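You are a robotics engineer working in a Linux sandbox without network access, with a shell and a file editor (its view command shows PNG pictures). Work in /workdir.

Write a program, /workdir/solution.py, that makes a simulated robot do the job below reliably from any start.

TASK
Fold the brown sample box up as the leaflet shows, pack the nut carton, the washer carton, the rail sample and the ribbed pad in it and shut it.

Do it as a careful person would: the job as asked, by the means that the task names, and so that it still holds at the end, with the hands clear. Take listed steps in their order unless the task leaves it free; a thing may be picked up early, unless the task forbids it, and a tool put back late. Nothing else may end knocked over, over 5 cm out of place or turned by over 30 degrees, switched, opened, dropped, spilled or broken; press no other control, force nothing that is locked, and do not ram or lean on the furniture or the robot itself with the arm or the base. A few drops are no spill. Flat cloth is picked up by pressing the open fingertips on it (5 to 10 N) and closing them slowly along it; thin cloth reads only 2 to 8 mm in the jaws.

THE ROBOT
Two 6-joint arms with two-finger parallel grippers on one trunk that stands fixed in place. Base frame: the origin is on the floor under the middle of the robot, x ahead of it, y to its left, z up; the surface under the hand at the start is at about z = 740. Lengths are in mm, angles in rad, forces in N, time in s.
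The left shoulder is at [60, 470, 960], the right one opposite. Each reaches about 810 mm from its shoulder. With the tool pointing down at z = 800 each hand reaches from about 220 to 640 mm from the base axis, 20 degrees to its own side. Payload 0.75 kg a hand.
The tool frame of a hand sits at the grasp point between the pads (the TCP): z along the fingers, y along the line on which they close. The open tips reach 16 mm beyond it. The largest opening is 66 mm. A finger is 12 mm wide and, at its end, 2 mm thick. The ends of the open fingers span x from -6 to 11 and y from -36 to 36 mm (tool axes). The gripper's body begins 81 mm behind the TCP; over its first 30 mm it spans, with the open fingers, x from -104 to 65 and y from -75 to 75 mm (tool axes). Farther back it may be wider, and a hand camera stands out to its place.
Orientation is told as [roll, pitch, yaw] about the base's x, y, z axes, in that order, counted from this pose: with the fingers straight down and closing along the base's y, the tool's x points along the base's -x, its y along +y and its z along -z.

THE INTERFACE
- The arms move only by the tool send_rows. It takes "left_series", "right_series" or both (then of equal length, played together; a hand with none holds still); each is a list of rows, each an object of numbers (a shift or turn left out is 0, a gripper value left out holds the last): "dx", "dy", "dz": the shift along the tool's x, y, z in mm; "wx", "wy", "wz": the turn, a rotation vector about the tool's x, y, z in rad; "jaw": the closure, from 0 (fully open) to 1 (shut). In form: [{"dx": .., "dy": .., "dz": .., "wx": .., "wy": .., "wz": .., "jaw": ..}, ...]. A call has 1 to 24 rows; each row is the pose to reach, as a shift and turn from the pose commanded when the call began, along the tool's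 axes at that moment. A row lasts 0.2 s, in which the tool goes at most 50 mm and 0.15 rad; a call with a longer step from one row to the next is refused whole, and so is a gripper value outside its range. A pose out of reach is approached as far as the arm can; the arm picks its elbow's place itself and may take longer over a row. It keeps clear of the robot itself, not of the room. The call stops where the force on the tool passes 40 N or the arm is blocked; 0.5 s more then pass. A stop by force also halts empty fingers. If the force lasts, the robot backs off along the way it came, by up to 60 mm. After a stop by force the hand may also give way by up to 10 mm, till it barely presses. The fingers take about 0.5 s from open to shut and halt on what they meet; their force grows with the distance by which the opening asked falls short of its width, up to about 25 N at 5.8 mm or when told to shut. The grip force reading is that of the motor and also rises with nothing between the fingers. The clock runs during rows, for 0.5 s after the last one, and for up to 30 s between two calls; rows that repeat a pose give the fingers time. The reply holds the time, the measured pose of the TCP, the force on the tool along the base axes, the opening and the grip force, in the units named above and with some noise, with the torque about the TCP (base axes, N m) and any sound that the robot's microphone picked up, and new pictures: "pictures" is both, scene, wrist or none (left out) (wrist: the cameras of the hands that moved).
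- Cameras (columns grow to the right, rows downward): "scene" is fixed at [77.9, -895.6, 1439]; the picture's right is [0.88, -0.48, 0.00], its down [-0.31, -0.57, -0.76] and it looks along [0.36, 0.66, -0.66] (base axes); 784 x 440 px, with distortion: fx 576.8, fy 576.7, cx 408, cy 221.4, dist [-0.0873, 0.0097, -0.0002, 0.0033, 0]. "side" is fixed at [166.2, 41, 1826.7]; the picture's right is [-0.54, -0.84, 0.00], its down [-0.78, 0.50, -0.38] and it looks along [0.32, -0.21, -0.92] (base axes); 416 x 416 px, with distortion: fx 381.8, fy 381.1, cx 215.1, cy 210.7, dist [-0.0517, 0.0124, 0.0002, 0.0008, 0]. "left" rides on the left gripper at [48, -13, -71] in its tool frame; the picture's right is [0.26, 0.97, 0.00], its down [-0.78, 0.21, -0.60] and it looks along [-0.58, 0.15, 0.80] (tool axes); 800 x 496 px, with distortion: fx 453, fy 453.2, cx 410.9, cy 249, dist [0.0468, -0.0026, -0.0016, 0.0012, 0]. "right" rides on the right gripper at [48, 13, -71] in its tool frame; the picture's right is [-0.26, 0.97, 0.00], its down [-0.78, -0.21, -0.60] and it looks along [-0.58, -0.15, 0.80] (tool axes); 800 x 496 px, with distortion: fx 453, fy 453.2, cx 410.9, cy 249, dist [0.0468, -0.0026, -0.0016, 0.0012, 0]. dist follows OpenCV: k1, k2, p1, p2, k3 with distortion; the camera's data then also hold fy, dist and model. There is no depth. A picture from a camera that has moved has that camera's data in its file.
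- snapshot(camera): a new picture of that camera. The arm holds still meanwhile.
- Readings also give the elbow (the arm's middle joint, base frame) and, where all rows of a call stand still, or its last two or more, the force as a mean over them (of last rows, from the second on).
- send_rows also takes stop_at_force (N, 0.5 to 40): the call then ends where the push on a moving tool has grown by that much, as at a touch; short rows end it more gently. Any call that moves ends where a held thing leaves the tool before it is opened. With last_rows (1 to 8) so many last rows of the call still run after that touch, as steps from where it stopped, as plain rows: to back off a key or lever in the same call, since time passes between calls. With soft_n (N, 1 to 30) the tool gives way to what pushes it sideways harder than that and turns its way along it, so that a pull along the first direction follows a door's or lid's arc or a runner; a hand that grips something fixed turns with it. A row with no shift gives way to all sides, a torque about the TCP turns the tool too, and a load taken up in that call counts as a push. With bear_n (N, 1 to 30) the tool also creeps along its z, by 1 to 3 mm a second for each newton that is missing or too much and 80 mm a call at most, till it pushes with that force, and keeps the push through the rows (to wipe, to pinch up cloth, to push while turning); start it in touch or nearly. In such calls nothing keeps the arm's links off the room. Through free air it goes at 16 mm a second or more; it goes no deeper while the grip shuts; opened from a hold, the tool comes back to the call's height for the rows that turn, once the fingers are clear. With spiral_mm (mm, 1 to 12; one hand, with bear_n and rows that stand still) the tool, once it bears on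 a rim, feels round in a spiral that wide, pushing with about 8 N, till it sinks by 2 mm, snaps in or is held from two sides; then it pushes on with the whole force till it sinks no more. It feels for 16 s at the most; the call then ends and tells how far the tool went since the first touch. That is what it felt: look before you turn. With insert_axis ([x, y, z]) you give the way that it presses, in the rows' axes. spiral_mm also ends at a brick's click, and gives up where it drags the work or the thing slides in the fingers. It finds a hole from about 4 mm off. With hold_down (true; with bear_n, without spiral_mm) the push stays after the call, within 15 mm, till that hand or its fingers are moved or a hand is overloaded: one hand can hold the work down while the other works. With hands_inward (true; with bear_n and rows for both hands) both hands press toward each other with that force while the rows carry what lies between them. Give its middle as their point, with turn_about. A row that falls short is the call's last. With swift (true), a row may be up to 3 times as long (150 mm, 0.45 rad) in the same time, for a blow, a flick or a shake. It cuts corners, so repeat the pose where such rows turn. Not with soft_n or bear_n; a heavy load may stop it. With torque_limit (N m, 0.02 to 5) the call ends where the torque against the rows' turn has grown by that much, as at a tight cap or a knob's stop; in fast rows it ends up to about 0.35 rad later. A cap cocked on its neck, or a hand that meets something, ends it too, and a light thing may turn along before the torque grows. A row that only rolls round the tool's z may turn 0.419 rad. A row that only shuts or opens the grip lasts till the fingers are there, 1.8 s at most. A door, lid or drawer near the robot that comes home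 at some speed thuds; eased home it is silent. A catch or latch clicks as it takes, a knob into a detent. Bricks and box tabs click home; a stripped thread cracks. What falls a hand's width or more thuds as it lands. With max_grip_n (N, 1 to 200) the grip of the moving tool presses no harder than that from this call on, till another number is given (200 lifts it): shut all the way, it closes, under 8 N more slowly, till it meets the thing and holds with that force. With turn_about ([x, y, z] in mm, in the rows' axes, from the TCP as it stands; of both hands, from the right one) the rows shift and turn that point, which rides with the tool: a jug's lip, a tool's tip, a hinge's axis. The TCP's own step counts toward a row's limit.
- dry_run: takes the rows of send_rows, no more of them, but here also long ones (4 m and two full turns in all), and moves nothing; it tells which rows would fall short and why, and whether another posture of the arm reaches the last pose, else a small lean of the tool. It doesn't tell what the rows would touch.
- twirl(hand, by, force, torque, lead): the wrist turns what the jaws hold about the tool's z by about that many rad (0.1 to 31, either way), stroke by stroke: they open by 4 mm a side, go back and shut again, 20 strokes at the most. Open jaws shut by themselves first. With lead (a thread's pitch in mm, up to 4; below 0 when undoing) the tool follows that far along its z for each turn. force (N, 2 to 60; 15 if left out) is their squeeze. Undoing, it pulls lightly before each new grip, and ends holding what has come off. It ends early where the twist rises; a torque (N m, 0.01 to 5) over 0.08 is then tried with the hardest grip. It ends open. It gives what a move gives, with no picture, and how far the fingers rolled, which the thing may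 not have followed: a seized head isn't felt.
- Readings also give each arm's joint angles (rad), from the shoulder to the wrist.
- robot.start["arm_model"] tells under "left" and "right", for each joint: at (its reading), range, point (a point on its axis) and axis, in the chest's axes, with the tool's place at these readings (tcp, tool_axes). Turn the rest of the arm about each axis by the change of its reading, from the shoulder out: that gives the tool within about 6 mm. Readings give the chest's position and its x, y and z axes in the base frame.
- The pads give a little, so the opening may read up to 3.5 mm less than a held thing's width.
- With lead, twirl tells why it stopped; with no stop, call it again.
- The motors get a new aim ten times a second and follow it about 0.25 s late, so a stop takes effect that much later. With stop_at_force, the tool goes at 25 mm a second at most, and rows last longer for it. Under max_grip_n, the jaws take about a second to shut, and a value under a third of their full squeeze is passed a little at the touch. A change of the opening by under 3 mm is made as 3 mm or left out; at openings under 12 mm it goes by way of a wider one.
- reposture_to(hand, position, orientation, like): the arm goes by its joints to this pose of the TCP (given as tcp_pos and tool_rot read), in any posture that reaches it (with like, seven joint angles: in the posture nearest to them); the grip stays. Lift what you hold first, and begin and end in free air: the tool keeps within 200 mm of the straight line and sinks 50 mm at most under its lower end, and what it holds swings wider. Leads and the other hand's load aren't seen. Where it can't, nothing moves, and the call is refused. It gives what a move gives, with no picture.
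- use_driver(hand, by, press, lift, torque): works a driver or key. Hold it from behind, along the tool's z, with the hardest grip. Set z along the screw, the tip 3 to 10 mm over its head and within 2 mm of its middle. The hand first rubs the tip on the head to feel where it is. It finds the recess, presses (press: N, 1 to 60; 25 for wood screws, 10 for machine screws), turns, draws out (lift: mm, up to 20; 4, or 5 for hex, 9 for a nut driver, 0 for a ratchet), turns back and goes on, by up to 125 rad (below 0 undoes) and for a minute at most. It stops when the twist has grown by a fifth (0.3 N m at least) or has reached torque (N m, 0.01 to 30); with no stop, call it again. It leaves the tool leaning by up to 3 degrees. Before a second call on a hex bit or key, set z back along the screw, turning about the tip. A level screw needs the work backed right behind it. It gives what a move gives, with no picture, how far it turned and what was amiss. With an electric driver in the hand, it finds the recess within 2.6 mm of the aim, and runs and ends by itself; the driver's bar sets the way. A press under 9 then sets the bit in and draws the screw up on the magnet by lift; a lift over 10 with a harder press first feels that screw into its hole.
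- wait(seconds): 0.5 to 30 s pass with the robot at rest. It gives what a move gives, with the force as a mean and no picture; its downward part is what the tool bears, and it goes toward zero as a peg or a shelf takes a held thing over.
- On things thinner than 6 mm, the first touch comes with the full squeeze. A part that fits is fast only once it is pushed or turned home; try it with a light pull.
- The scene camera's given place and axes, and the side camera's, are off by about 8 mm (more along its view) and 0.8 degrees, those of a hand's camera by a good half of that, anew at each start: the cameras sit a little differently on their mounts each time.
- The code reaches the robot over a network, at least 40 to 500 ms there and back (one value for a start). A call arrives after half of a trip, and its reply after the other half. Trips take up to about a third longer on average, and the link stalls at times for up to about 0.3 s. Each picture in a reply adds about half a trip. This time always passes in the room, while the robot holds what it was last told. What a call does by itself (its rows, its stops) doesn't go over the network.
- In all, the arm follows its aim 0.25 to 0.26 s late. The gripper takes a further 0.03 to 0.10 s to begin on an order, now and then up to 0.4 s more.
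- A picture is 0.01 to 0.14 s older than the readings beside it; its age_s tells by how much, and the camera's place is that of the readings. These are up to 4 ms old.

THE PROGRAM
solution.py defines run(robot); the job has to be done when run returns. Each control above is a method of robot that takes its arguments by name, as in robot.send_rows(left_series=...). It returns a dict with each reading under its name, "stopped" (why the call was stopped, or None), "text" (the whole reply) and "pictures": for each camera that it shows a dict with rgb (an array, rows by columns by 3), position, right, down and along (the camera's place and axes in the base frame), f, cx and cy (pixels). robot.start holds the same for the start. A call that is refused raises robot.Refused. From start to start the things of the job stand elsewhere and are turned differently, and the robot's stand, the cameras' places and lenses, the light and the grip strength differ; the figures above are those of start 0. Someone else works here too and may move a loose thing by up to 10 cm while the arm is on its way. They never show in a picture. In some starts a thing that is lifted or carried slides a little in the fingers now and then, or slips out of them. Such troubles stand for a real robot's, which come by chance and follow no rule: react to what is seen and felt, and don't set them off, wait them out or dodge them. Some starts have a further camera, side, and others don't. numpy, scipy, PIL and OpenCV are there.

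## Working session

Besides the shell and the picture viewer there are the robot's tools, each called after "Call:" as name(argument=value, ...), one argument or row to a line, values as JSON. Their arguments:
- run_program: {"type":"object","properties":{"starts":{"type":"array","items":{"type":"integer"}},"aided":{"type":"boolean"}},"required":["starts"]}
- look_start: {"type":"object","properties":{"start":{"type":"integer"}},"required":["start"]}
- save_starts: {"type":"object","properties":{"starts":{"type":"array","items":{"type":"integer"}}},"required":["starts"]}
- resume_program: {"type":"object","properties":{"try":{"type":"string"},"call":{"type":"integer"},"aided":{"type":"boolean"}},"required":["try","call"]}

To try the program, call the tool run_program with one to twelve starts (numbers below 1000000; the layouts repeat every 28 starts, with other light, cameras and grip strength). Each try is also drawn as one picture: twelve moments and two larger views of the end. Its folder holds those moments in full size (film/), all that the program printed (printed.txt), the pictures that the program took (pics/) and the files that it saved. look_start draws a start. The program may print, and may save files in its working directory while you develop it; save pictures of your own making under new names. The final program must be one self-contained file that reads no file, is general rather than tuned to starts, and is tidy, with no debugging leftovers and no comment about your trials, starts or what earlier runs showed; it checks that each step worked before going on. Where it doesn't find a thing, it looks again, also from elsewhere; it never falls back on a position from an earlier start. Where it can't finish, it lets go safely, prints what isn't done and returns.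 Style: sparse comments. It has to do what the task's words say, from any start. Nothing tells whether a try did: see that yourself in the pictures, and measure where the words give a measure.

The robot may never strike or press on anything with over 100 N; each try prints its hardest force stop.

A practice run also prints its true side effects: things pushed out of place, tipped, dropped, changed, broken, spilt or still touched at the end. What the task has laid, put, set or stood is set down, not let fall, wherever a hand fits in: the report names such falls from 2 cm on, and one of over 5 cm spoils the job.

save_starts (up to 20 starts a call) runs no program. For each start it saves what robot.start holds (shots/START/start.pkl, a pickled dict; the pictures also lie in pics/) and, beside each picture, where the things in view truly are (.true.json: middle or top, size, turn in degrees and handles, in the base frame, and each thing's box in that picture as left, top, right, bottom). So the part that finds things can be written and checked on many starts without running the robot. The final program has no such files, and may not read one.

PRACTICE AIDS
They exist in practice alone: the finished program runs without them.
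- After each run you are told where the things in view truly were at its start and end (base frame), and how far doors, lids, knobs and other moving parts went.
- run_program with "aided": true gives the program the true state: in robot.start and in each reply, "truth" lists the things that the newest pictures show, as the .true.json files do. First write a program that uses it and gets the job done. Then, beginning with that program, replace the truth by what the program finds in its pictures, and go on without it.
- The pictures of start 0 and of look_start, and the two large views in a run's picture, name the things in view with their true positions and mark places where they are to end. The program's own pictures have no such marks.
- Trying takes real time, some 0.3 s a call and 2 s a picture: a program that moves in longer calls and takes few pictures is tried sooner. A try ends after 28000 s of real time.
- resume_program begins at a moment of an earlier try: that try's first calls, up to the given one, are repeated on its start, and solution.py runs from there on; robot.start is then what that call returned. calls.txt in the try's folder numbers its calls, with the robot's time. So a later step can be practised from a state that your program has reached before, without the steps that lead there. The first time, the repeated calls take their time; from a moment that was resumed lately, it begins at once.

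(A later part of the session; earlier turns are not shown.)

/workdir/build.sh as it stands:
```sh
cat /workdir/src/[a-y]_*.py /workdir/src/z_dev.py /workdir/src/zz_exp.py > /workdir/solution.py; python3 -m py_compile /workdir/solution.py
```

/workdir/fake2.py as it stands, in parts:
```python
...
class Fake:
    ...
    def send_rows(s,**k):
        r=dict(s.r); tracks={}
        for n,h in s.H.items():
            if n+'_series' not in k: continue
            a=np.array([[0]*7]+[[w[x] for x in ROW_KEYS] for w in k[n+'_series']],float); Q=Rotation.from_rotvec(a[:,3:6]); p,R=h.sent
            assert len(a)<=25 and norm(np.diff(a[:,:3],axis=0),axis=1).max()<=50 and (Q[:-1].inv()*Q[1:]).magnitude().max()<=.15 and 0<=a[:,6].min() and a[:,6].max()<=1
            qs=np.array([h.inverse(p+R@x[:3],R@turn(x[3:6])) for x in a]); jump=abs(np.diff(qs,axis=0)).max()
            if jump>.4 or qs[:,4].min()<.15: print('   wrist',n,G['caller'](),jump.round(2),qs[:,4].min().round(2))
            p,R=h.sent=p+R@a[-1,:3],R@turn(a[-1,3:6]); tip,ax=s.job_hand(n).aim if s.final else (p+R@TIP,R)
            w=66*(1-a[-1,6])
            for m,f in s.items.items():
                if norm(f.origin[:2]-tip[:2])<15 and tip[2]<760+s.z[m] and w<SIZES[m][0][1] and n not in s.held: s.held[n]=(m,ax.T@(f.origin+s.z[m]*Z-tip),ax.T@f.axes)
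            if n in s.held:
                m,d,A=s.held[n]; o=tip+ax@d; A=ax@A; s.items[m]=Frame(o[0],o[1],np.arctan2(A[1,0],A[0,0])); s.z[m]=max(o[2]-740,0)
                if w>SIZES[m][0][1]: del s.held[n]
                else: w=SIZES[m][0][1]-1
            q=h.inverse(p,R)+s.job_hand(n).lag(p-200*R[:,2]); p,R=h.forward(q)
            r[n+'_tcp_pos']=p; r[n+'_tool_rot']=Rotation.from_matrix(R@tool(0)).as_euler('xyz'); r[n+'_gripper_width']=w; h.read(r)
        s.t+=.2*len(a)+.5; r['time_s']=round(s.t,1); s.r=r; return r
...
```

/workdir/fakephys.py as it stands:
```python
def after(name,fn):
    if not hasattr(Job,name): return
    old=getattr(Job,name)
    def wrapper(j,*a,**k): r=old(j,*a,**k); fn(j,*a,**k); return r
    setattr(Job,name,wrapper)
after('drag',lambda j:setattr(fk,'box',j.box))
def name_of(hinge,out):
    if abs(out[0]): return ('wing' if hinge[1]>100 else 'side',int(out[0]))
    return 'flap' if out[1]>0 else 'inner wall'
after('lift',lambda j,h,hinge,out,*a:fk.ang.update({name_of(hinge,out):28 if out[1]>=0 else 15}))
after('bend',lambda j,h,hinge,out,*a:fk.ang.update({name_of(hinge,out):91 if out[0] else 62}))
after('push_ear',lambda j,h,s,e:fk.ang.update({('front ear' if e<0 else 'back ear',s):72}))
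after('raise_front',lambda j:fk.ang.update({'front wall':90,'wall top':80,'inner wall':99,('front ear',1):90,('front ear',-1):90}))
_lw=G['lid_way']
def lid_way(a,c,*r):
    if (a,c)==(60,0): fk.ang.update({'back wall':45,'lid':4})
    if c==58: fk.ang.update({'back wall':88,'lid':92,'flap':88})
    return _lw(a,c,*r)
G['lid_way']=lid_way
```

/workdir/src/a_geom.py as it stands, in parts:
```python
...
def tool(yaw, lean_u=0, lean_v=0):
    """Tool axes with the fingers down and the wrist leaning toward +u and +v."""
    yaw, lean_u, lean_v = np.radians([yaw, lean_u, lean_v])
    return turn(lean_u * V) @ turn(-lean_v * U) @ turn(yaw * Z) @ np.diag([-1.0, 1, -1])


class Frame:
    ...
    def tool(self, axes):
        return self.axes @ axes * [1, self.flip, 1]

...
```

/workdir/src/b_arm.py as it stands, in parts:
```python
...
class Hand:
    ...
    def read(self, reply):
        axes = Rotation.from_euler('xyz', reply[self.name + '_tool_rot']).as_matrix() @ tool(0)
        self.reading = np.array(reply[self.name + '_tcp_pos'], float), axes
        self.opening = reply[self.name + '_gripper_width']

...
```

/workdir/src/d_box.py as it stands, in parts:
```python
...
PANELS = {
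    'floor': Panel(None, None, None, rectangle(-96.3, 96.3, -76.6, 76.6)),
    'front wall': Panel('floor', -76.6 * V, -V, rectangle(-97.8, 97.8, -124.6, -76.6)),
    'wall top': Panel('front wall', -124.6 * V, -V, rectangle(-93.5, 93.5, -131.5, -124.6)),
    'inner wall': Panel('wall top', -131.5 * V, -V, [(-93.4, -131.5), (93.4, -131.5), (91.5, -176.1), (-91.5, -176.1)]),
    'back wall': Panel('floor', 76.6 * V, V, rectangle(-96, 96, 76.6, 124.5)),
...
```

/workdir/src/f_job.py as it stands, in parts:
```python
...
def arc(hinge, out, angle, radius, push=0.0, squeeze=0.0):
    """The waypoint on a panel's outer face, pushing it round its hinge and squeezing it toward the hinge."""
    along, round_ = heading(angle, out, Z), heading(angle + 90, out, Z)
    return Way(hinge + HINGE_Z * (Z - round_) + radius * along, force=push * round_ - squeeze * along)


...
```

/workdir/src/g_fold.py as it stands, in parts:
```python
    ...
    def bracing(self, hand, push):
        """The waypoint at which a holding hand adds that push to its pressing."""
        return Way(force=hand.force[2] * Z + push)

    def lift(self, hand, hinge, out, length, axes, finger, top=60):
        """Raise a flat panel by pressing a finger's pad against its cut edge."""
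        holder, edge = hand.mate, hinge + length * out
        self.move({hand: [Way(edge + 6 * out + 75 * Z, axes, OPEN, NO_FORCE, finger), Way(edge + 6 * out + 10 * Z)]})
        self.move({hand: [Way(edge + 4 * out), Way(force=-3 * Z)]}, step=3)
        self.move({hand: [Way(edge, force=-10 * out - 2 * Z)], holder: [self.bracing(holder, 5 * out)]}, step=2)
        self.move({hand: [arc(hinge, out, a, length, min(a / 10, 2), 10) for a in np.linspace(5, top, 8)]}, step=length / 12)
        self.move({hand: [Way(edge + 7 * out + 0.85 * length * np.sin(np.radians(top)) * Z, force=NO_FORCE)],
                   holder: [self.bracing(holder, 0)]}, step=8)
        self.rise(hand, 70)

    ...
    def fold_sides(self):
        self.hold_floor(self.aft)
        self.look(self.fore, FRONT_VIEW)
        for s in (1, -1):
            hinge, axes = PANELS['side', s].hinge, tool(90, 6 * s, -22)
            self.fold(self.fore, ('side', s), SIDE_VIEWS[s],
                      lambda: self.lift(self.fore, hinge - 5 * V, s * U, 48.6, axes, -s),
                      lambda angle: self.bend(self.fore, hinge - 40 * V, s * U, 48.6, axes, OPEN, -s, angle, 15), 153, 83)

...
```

Call:
resume_program(
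  try="047_start3",
  call=69,
  aided=true,
)

```text
start 3: the program ran to its end; ended at 191 s after 53 calls; force stops 1, the hardest at 40 N; side effects: sb box is still touched; picture: runs/050_start3/film.png
truly, at the start (base frame, mm): brown sample box middle [390.0, -62.0, 741.0], turned 6.0 degrees; nut carton middle [319.0, 375.0, 749.0], turned 110.0 degrees; brown sample box inside top [389.0, -60.0, 743.0], turned 6.0 degrees; washer carton middle [584.0, 323.0, 749.0], turned -28.0 degrees; rail sample middle [486.0, -370.0, 750.0], turned 75.0 degrees; ribbed pad middle [588.0, -308.0, 749.0], turned -89.0 degrees; brown sample box wall top middle [403.0, -189.0, 741.0], turned to -0.0 degrees (shut 90.0, open 0.0); brown sample box inner wall middle [406.0, -216.0, 741.0], turned to 0.0 degrees (shut 90.0, open 0.0); brown sample box front wall middle [400.0, -162.0, 741.0], turned to -0.0 degrees (shut 90.0, open 0.0); brown sample box left front ear middle [281.0, -177.0, 741.0], turned to -0.0 degrees (shut 90.0, open 0.0); brown sample box left side middle [270.0, -75.0, 741.0], turned to 0.0 degrees (shut 90.0, open 0.0); brown sample box right front ear middle [520.0, -151.0, 741.0], turned to -0.0 degrees (shut 90.0, open 0.0); brown sample box lid middle [369.0, 133.0, 741.0], turned to 0.0 degrees (shut 90.0, open 0.0); brown sample box left lid wing middle [259.0, 125.0, 741.0], turned to 0.0 degrees (shut 90.0, open 0.0); brown sample box lid flap middle [359.0, 224.0, 741.0], turned to 0.0 degrees (shut 90.0, open 0.0); brown sample box right side middle [510.0, -49.0, 741.0], turned to 0.0 degrees (shut 90.0, open 0.0)
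truly, at the end (base frame, mm): brown sample box middle [401.0, -52.0, 741.0], turned -6.0 degrees; nut carton middle [319.0, 375.0, 749.0], turned 110.0 degrees; brown sample box inside top [402.0, -50.0, 743.0], turned -6.0 degrees; washer carton middle [584.0, 323.0, 749.0], turned -28.0 degrees; rail sample middle [486.0, -370.0, 750.0], turned 75.0 degrees; ribbed pad middle [588.0, -308.0, 749.0], turned -89.0 degrees; brown sample box left side middle [281.0, -39.0, 742.0], turned to 0.9 degrees (shut 90.0, open 0.0); brown sample box back wall middle [412.0, 48.0, 742.0], turned to 0.2 degrees (shut 90.0, open 0.0); brown sample box left front ear middle [271.0, -141.0, 742.0], turned to 0.0 degrees (shut 90.0, open 0.0); brown sample box right side middle [500.0, -62.0, 766.0], turned to 84.2 degrees (shut 90.0, open 0.0); brown sample box left back ear middle [292.0, 61.0, 742.0], turned to 0.1 degrees (shut 90.0, open 0.0); brown sample box right back ear middle [511.0, 37.0, 765.0], turned to -2.3 degrees (shut 90.0, open 0.0); brown sample box front wall middle [391.0, -152.0, 742.0], turned to 0.4 degrees (shut 90.0, open 0.0); brown sample box wall top middle [388.0, -179.0, 742.0], turned to -0.0 degrees (shut 90.0, open 0.0); brown sample box lid middle [422.0, 143.0, 742.0], turned to -0.2 degrees (shut 90.0, open 0.0); brown sample box right front ear middle [490.0, -164.0, 765.0], turned to -2.3 degrees (shut 90.0, open 0.0)
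truly, parts that move: brown sample box wall top turns from 90 (shut) to 0 (open) degrees: -0 at the start, -0 to -0 on the way, -0 at the end; brown sample box inner wall turns from 90 (shut) to 0 (open) degrees: 0 at the start, 0 to 0 on the way, 0 at the end; brown sample box front wall turns from 90 (shut) to 0 (open) degrees: -0 at the start, -0 to 0.5 on the way, 0.4 at the end; brown sample box left front ear turns from 90 (shut) to 0 (open) degrees: -0 at the start, -0 to -0 on the way, 0 at the end; brown sample box left side turns from 90 (shut) to 0 (open) degrees: 0 at the start, 0 to 8.6 on the way, 0.9 at the end; brown sample box right front ear turns from 90 (shut) to 0 (open) degrees: -0 at the start, -15.7 to -0 on the way, -2.3 at the end; brown sample box lid turns from 90 (shut) to 0 (open) degrees: 0 at the start, -0.2 to 0 on the way, -0.2 at the end; brown sample box left lid wing turns from 90 (shut) to 0 (open) degrees: 0 at the start, 0 to 0.2 on the way, 0.2 at the end
```

```bash
cd /workdir; grep -E "TRY|STOP|Trouble|Error" $(ls -d runs/* | tail -1)/out.txt
```

```text
TRY 6 -22 10 2 0@-145,-5,2.1 2@-145,-5,3.3 7@-144,-5,7.2
TRY 6 -22 10 2 1@-144,-5,2.0 1@-144,-5,2.1 7@-143,-5,7.0
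TRY 12 -22 10 2 1@-143,-6,2.3 2@-143,-6,2.6 7@-143,-6,6.9
TRY 12 -22 10 2 0@-142,-5,2.1 3@-142,-6,4.7 9@-142,-6,8.8
TRY 6 -10 10 2 1@-142,-8,0.6 1@-142,-8,0.8 6@-142,-8,4.7
TRY 6 -10 10 2 1@-142,-7,0.6 1@-141,-7,1.1 6@-141,-8,5.0
TRY 12 -10 10 2 1@-140,-8,0.9 2@-140,-8,1.5 8@-140,-8,6.7
TRY 12 -10 10 2 1@-140,-8,0.8 2@-140,-8,1.9 7@-139,-8,5.8
   STOP stopped in row 5 (right hand): the force on the tool passed its limit at 40 N (the readings are from
    raise Trouble(stop)
<run_path>.Trouble: stopped in row 5 (right hand): the force on the tool passed its limit at 40 N (the readings are from after the stop); the commanded pose is now the measured one
```

```bash
cd /workdir; tail -22 runs/050_start3/out.txt | head -9 | cut -c1-170; python3 - <<'E'
import pickle,numpy as np
np.set_printoptions(precision=2,suppress=True,linewidth=200)
L=pickle.load(open('/workdir/runs/050_start3/log.pkl','rb'))['log']
for i,d in list(enumerate(L))[-14:]:
    print(i+1,d['right_ft_force'],d['right_torque'],d['left_ft_force'],np.array(d['right_joint angles']))
E
```

```text
TRY 12 -10 10 2 1@-140,-8,0.8 2@-140,-8,1.9 7@-139,-8,5.8
#120 experiment:1486 t=188.3 r [-151.   -5.   12.] lag [ 2.4  0.4 -0.4] w65.9
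#121 experiment:1487 t=189.9 r [-149.   -5.    2.] lag [0.2 0.2 0.8] w65.9
   STOP stopped in row 5 (right hand): the force on the tool passed its limit at 40 N (the readings are from
#122 experiment:1488 t=191.4 r [-140.   -7.    2.] lag [0. 0. 0.] w65.7 | l [ 0. 24.  6.] lag [0. 0. 0.] w19.9
Traceback (most recent call last):
  File "solution.py", line 1459, in run
    try: experiment(job, spy)
         ~~~~~~~~~~^^^^^^^^^^
109 [-5.8, -12.3, 13.3] [0.07, 0.39, 0.25] [-0.3, 0.3, 26.2] [ 1.16  0.62  0.    1.73 -0.29  0.63 -0.12]
110 [-17.2, -9.3, 8.8] [0.23, 0.57, -0.04] [2.0, 2.4, 23.4] [ 1.14  0.63  0.    1.72 -0.32  0.63 -0.12]
111 [-11.1, 4.1, -7.6] [0.24, 0.06, 0.08] [1.9, 2.6, 22.0] [ 1.14  0.63  0.    1.72 -0.32  0.63 -0.12]
112 [-11.4, 4.0, -8.1] [0.36, 0.26, -0.12] [2.1, 1.8, 23.3] [ 1.14  0.61  0.    1.72 -0.31  0.64 -0.13]
113 [4.1, 9.3, -7.1] [0.04, -0.09, 0.11] [1.2, -3.5, 24.3] [ 1.16  0.61  0.    1.73 -0.3   0.64 -0.1 ]
114 [0.8, 1.4, 2.7] [-0.12, 0.1, -0.08] [1.7, -2.3, 23.2] [ 1.16  0.59  0.    1.74 -0.29  0.64 -0.1 ]
115 [-5.3, -8.5, 13.8] [-0.32, 0.58, 0.07] [2.0, -2.5, 23.8] [ 1.15  0.62  0.    1.74 -0.29  0.63 -0.12]
116 [-17.9, -9.5, 10.0] [0.23, 0.56, 0.02] [6.7, -2.0, 24.1] [ 1.14  0.63  0.    1.72 -0.32  0.63 -0.12]
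117 [-12.2, 2.7, -7.8] [0.23, 0.08, 0.08] [6.5, -1.8, 24.5] [ 1.14  0.62  0.    1.72 -0.32  0.64 -0.12]
118 [-11.1, 4.2, -9.5] [0.26, 0.07, 0.14] [5.9, -2.6, 24.2] [ 1.14  0.62  0.    1.72 -0.31  0.64 -0.13]
119 [4.0, 8.4, -6.2] [0.07, -0.08, 0.02] [-4.1, 2.8, 24.9] [ 1.15  0.61  0.    1.73 -0.29  0.64 -0.11]
120 [0.0, 1.1, 3.7] [-0.13, 0.04, 0.09] [-4.0, 3.0, 25.2] [ 1.07  0.56  0.    1.88  0.1   0.37 -0.51]
121 [-3.9, -8.3, 11.8] [0.03, 0.48, 0.08] [-4.6, 2.8, 24.8] [ 1.07  0.58  0.    1.88  0.11  0.35 -0.53]
122 [-2.0, -3.6, 1.8] [0.15, -0.15, 0.0] [-3.4, 3.0, 2.4] [ 1.05  0.58  0.    1.87  0.13  0.34 -0.55]
```

```bash
cd /workdir; python3 - <<'E'
s=open('src/g_fold.py').read()
s=s.replace("hinge, axes = PANELS['side', s].hinge, tool(90, 6 * s, -22)","hinge, axes = PANELS['side', s].hinge, tool(90, 8 * s, -16 - 6 * s)")
s=s.replace("force=-10 * out - 2 * Z)], holder: [self.bracing(holder, 5 * out)]","force=-12 * out - 2 * Z)], holder: [self.bracing(holder, 8 * out)]")
s=s.replace("[arc(hinge, out, a, length, min(a / 10, 2), 10) for a in np.linspace(5, top, 8)]}, step=length / 12)","[arc(hinge, out, a, length, 2, 12) for a in np.linspace(3, top, 12)]}, step=length / 16)")
open('src/g_fold.py','w').write(s)
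E
sed -i "s/if jump>.4 or qs\[:,4\].min()<.15/if jump>.4 or qs[:,4].min()<.36/" fake2.py; sh build.sh; python3 fake2.py 3 c | grep -v -E "LOOK|STEP|CAL" | cut -c1-150
```

```text
lift:1157 r:rail/platform=10
lift:1158 r:rail/platform=10
lift:1159 r:rail/platform=14
bend:1170 r:rail/platform=9
bend:1171 r:rail/platform=5
bend:1172 LR:wrist/mount=13
   wrist right push_ear:1220 0.42 0.24
   wrist right push_ear:1221 0.04 0.24
   wrist right push_ear:1223 0.09 0.32
   wrist right push_ear:1225 0.17 0.25
   wrist right push_ear:1226 0.02 0.25
   wrist right push_ear:1227 0.06 0.27
roll_front:1265 r:finger-/front wall=3 r:finger-/wall top=6
roll_front:1269 r:finger-/front wall=3 r:finger-/wall top=6
lift:1157 LR:finger-/mount=13
look:919 LR:finger-/mount=11
lift:1160 LR:rail/mount=10
lift:1161 LR:rail/mount=13
raise_lid:1333 l:finger+/lid flap=-7
set_down:998 l:stalk/lid=6
set_down:999 l:stalk/lid=6
shut:1361 l:mount/lid=-22 l:mount/lid flap=-22 l:finger+/lid flap=-10 l:finger-/lid flap=-9 l:bracket/lid flap=-8
shut:1362 l:mount/lid flap=-4 l:mount/lid=-3 l:wrist/lid flap=2
shut:1363 l:mount/lid=-1 l:wrist/lid flap=2
shut:1370 r:finger-/wall top=0 r:finger-/inner wall=1 r:finger-/lid=2 r:finger-/lid flap=2 r:finger-/front wall=4
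shut:1371 r:finger-/wall top=2 r:finger-/inner wall=3 r:finger-/front wall=4 r:finger-/lid flap=6
{'nut carton': array([319., 375.]), 'washer carton': array([584., 321.]), 'rail sample': array([ 485., -369.]), 'ribbed pad': array([ 585., -304.])}
```

```bash
cd /workdir && ls && wc -l src/* && cat build.sh fk_all.sh out.sh resume.py
```

```text
__pycache__
build.sh
cal.pkl
col.py
colstat.py
core.py
cover.py
dbg1.py
e1.py
exp.py
exp_a.py
exp_b.py
fake.py
fake2.py
fakephys.py
fitcal.py
fitcal2.py
fitcal3.py
fitfing.py
fitout.py
fk_all.sh
geo0.py
kfit.py
kin.py
lag.py
lag2.py
last.png
last.sh
lay.py
lib0.py
lib1.py
lib2.py
log.pkl
mont.py
out.sh
out.txt
pics
resume.py
runs
scan1.py
shots
show.py
solution.py
src
start0
t1.py
t10.py
t2.py
t3.py
t4.py
t5.py
t6.py
t7.py
t8.py
t9.py
util.py
v
vis.py
vis2.py
   93 src/a_geom.py
  217 src/b_arm.py
  161 src/c_see.py
  198 src/d_box.py
  121 src/e_items.py
  352 src/f_job.py
  238 src/g_fold.py
   81 src/z_dev.py
   16 src/zz_exp.py
 1477 total
cat /workdir/src/[a-y]_*.py /workdir/src/z_dev.py /workdir/src/zz_exp.py > /workdir/solution.py; python3 -m py_compile /workdir/solution.py
mkdir -p /tmp/fk; for st in "$@"; do echo $st; done | xargs -P 8 -I{} sh -c 'mkdir -p /tmp/fk/{}; FKDIR=/tmp/fk/{} python3 /workdir/fake2.py {} c > /tmp/fk/{}/log 2>&1'
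for d in $(ls -d /workdir/runs/* | tail -${1:-1}); do echo "== $d"; grep -v -E "${2:-^XXX}" $d/out.txt | cut -c1-${3:-220}; done
# resume.py run call [file with experiment]: builds solution.py that starts from the saved state
import sys,pickle,glob,base64,zlib,os
d=sorted(glob.glob('/workdir/runs/'+sys.argv[1]+'*'))[-1]; n=int(sys.argv[2]); S=pickle.load(open(d+'/log.pkl','rb'))['states'][n]; S['n']=n
os.system('sh /workdir/build.sh')
body=open(sys.argv[3]).read() if os.path.exists(sys.argv[3]) else 'def experiment(job, spy):\n    watch(job, spy); '+sys.argv[3]+'\n'
open('/workdir/solution.py','a').write('STATE = %r\n'%base64.b64encode(zlib.compress(pickle.dumps(S))).decode()+body); print(d,n)
```

```bash
cd /workdir && cat src/a_geom.py src/b_arm.py
```

```text
"""Fold the sample box from its flat blank, pack the four samples and shut the lid.

Box frame: origin in the middle of the floor, u across the box, v toward the lid, z up
from the table. Lengths are in mm, forces in N; leans and hinge angles are in degrees.
"""
import re
from collections import namedtuple

import cv2
import numpy as np
from numpy.linalg import norm
from scipy.optimize import least_squares
from scipy.spatial import ConvexHull
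from scipy.spatial.transform import Rotation

TABLE_Z = 740.0
U, V, Z = np.eye(3)
NO_FORCE = np.zeros(3)


class Trouble(Exception):
    """A step could not be carried out."""


# ---------------------------------------------------------------- geometry

def turn(vector):
    return Rotation.from_rotvec(vector).as_matrix()


def turn_vector(matrix):
    return Rotation.from_matrix(matrix).as_rotvec()


def unit(vectors):
    return vectors / (norm(vectors, axis=-1, keepdims=True) + 1e-9)


def wrap(angle, period=2 * np.pi):
    return (angle + period / 2) % period - period / 2


def heading(degrees, first, second):
    return np.cos(np.radians(degrees)) * first + np.sin(np.radians(degrees)) * second


def climb(score, start, steps):
    """Coordinate search for the maximum of score."""
    x, best = np.array(start, float), score(start)
    for scale in (1, 0.5, 0.25, 0.1, 0.05):
        moves = np.vstack([np.diag(steps), -np.diag(steps)]) * scale
        for _ in range(12):
            scores = [score(x + move) for move in moves]
            if max(scores) <= best:
                break
            x, best = x + moves[np.argmax(scores)], max(scores)
    return x


def tool(yaw, lean_u=0, lean_v=0):
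    """Tool axes with the fingers down and the wrist leaning toward +u and +v."""
    yaw, lean_u, lean_v = np.radians([yaw, lean_u, lean_v])
    return turn(lean_u * V) @ turn(-lean_v * U) @ turn(yaw * Z) @ np.diag([-1.0, 1, -1])


class Frame:
    """A frame on the table; flip = -1 mirrors it, so that the hands can trade roles."""

    def __init__(self, x=0.0, y=0.0, yaw=0.0, flip=1):
        self.pose, self.flip = np.array([x, y, yaw]), flip
        self.origin = np.array([x, y, TABLE_Z])
        self.axes = turn(yaw * Z) * [1, flip, 1]

    def point(self, p):
        return self.origin + np.asarray(p, float) @ self.axes.T

    def local(self, p):
        return (p - self.origin) @ self.axes

    def tool(self, axes):
        return self.axes @ axes * [1, self.flip, 1]

    def moved(self, change):
        return Frame(*(self.pose + change), self.flip)

    def gap(self, other):
        change = other.pose - self.pose
        return np.array([*change[:2], wrap(change[2])])


TABLE = Frame()


# ---------------------------------------------------------------- arms

UPPER_ARM = np.array([59.6, 0, 300])
FOREARM = 300.0
WRIST_TO_TCP = 200.0
TIP = np.array([2.6, 0, 16.0])
REACH = 586.0
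OPEN = 66.0
JOINT_LOW = np.array([-3.0, -1.8, 0.32, -3.0, -1.8, -3.03])
JOINT_HIGH = np.array([3.0, 1.2, 3.08, 3.0, 2.18, 3.03])
JOINT_STIFFNESS = np.array([60, 330, 380, 22, 70, 8.0])
ROW_KEYS = ('dx', 'dy', 'dz', 'wx', 'wy', 'wz', 'jaw')

# A waypoint: place of the tip, tool axes, opening, force to apply, and the finger whose tip
# is meant (+1, -1, or 0 for the middle). What is left out stays as it was.
Way = namedtuple('Way', 'at axes width force finger', defaults=[None] * 5)


class Hand:
    """One arm: its kinematics, its calibration and what it was last told."""

    def __init__(self, name, start):
        self.name, self.side = name, 1 if name == 'right' else -1
        self.shoulder = np.array([60, -470 * self.side, 960.0])
        self.offsets, self.mount_error = np.zeros(6), np.zeros(6)
        self.slack = np.zeros(6)
        self.mate, self.green = None, None
        self.read(start)
        self.finger = 0
        self.rest()
        picture, (tcp, axes) = start['pictures'][name], self.reading
        self.mount = (np.asarray(picture['position']) - tcp) @ axes, axes.T @ camera_axes(picture)

    def read(self, reply):
        axes = Rotation.from_euler('xyz', reply[self.name + '_tool_rot']).as_matrix() @ tool(0)
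        self.reading = np.array(reply[self.name + '_tcp_pos'], float), axes
        self.opening = reply[self.name + '_gripper_width']

    def rest(self):
        """Take the measured pose as the commanded one, as the robot does after a stop."""
        self.sent, self.aim, self.force = self.reading, self.tip(), NO_FORCE
        self.width = np.clip(self.opening, 0, OPEN)

    def links(self, q):
        """A point on each joint's axis, these axes, and the tool's axes."""
        s = self.side
        base = turn(s * q[0] * Z)
        elbow = self.shoulder + base @ turn(q[1] * V) @ UPPER_ARM
        forearm = base @ turn((q[1] + q[2]) * V)
        wrist = elbow + FOREARM * forearm[:, 2]
        rolled = forearm @ turn(s * q[3] * Z)
        axes = rolled @ turn(q[4] * V) @ turn(s * q[5] * Z)
        pivots = [self.shoulder, self.shoulder, elbow, wrist, wrist, wrist]
        spins = [s * Z, base[:, 1], base[:, 1], s * forearm[:, 2], rolled[:, 1], s * axes[:, 2]]
        return np.array(pivots), np.array(spins), axes

    def forward(self, q):
        pivots, _, axes = self.links(q)
        return pivots[3] + WRIST_TO_TCP * axes[:, 2], axes

    def inverse(self, tcp, axes):
        arm = tcp - WRIST_TO_TCP * axes[:, 2] - self.shoulder
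        upper, crook = norm(UPPER_ARM), np.arctan2(UPPER_ARM[0], UPPER_ARM[2])
        bend = np.arccos(np.clip((arm @ arm - upper ** 2 - FOREARM ** 2) / (2 * upper * FOREARM), -1, 1))
        pitch = (np.arctan2(norm(arm[:2]), arm[2]) - crook
                 - np.arctan2(FOREARM * np.sin(bend), upper + FOREARM * np.cos(bend)))
        swing, s = np.arctan2(arm[1], arm[0]), self.side
        m = (turn(swing * Z) @ turn((pitch + bend + crook) * V)).T @ axes
        return np.array([s * swing, pitch, bend + crook, s * np.arctan2(m[1, 2], m[0, 2]),
                         np.arccos(np.clip(m[2, 2], -1, 1)), s * np.arctan2(m[2, 1], -m[2, 0])])

    def joints(self, tip, axes):
        return self.inverse(tip - axes @ TIP, axes)

    def arm(self, tip, axes):
        return tip - axes @ (TIP + WRIST_TO_TCP * Z) - self.shoulder

    def lean_in(self, tip, axes):
        """Lean the tool toward the shoulder as far as it takes to reach the point."""
        for _ in range(60):
            arm = self.arm(tip, axes)
            if norm(arm) <= REACH:
                return axes
            axes = turn(0.01 * unit(np.cross(axes[:, 2], arm))) @ axes
        raise Trouble(f'the {self.name} hand cannot reach {tip.round()}')

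    def tip(self):
        tcp, axes = self.forward(self.inverse(*self.reading) + self.offsets)
        return tcp + axes @ TIP, axes

    def camera(self, q, offsets, mount_error):
        tcp, axes = self.forward(q + offsets)
        return tcp + axes @ (self.mount[0] + mount_error[:3]), axes @ turn(mount_error[3:]) @ self.mount[1]

    def lag(self, wrist):
        """How far the joints rest from their command; the shoulder's share grows with the reach."""
        load = norm((wrist - self.shoulder)[:2]) / 500
        friction = np.array([0.0015, 0.016 * load, 0.006, 0.002, 0.003, 0.003])
        return [0, 0.025 * load - 0.017, -0.001, 0, 0.002, 0] - friction * self.slack

    def plan(self, frame, ways, step, twist):
        """Rows through the waypoints, with friction, sag and the wanted force fed forward."""
        rows = []
        for way in ways:
            (p0, r0), w0, f0 = self.aim, self.width, self.force
            finger = self.finger if way.finger is None else way.finger * frame.flip
            r1 = r0 if way.axes is None else frame.tool(way.axes)
            w1 = w0 if way.width is None else way.width
            f1 = f0 if way.force is None else frame.axes @ way.force
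            p1 = p0
            if way.at is not None:
                p1 = frame.point(way.at) - r1[:, 1] * finger * w1 / 2 + tip_rise(r1, finger) * Z
            r1 = self.lean_in(p1, r1)
            q0, q1, swing = self.joints(p0, r0), self.joints(p1, r1), turn_vector(r0.T @ r1)
            far = norm(swing) > 0.8 or norm(p1 - p0) > 150
            count = int(np.ceil(max(norm(p1 - p0) / step, norm(swing) / twist, norm(f1 - f0) / 3,
                                    abs(w1 - w0) / 25, far * abs(q1 - q0).max() / twist, 1)))
            last = q0
            for t in np.arange(1, count + 1) / count:
                p, w = p0 + t * (p1 - p0), w0 + t * (w1 - w0)
                r = self.lean_in(p, self.forward(q0 + t * (q1 - q0))[1] if far else r0 @ turn(t * swing))
                q = self.joints(p, r)
                self.slack, last = np.clip(self.slack + (q - last) / 0.002, -1, 1), q
                pivots, spins, _ = self.links(q)
                torque = np.cross(spins, p + r[:, 1] * finger * w / 2 - pivots) @ (f0 + t * (f1 - f0)) / 1000
                q = q - self.offsets - self.lag(pivots[3]) + torque / JOINT_STIFFNESS
                if (q < JOINT_LOW).any() or (q > JOINT_HIGH).any():
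                    raise Trouble(f'the {self.name} arm would pass a joint limit')
                rows.append((*self.forward(q), 1 - w / OPEN))
            self.aim, self.width, self.force, self.finger = (p1, r1), w1, f1, finger
        return rows


def tip_rise(axes, finger):
    """How far the lowest corner of a leaning fingertip lies under its middle."""
    across = max(axes[2, 2] - 2 * finger * axes[2, 1], 0) if finger else 2 * abs(axes[2, 1])
    return 4.3 * abs(axes[2, 0]) + across


def camera_axes(picture):
    return np.array([picture['right'], picture['down'], picture['along']], float).T


def between(a, b, t):
    return a[0] + t * (b[0] - a[0]), a[1] @ turn(t * turn_vector(a[1].T @ b[1])), b[2]


class Arms:
    """Plays waypoints on both arms and takes pictures with their cameras."""

    def __init__(self, robot):
        self.robot = robot
        self.left, self.right = self.hands = Hand('left', robot.start), Hand('right', robot.start)
        self.left.mate, self.right.mate = self.right, self.left
        self.clicks = 0

    def move(self, frame, paths, step=30, twist=0.12, hold=0, carrying=False):
        paths = {hand: paths.get(hand, [Way()]) for hand in self.hands if hand in paths or hand.force.any()}
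        saved = {hand: dict(vars(hand)) for hand in paths}
        try:
            rows = {hand: hand.plan(frame, ways, step, twist) for hand, ways in paths.items()}
        except Trouble:
            for hand, state in saved.items():
                vars(hand).update(state)
            raise
        count = max(map(len, rows.values())) + hold
        rows = [{hand: own[min(k, len(own) - 1)] for hand, own in rows.items()} for k in range(count)]
        while rows:
            rows = self.subdivide(rows)
            stop = self.send(rows[:24])
            if not stop:
                rows = rows[24:]
            elif 'held thing' in stop and not carrying:
                for hand in self.hands:
                    hand.sent = hand.reading
                row = re.search(r'row (\d+)', stop)
                rows = rows[min(int(row[1]) if row else 24, len(rows), 24) - 1:]
            else:
                for hand in self.hands:
                    hand.rest()
                raise Trouble(stop)

    @staticmethod
    def subdivide(rows):
        result, last = [], {hand: hand.sent for hand in rows[0]}
        for row in rows:
            parts = 1 + int(max(max(norm(row[h][0] - last[h][0]) / 48,
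                                    norm(turn_vector(last[h][1].T @ row[h][1])) / 0.145) for h in row))
            result += [{h: between(last[h], row[h], (k + 1) / parts) for h in row} for k in range(parts)]
            last = row
        return result

    def send(self, rows):
        series = {}
        for hand in rows[0]:
            tcp, axes = hand.sent
            series[hand.name + '_series'] = [
                dict(zip(ROW_KEYS, map(float, [*(p - tcp) @ axes, *turn_vector(axes.T @ r), jaw])))
                for p, r, jaw in (row[hand] for row in rows)]
        reply = self.robot.send_rows(**series)
        for hand in rows[0]:
            hand.sent = rows[-1][hand][:2]
        self.hear(reply)
        return reply['stopped']

    def wait(self, seconds):
        self.hear(self.robot.wait(seconds=seconds))

    def hear(self, reply):
        self.clicks += reply['text'].count('click')
        for hand in self.hands:
            hand.read(reply)

    def view(self, hand):
        return View(hand, self.robot.snapshot(camera=hand.name)['pictures'][hand.name])
```

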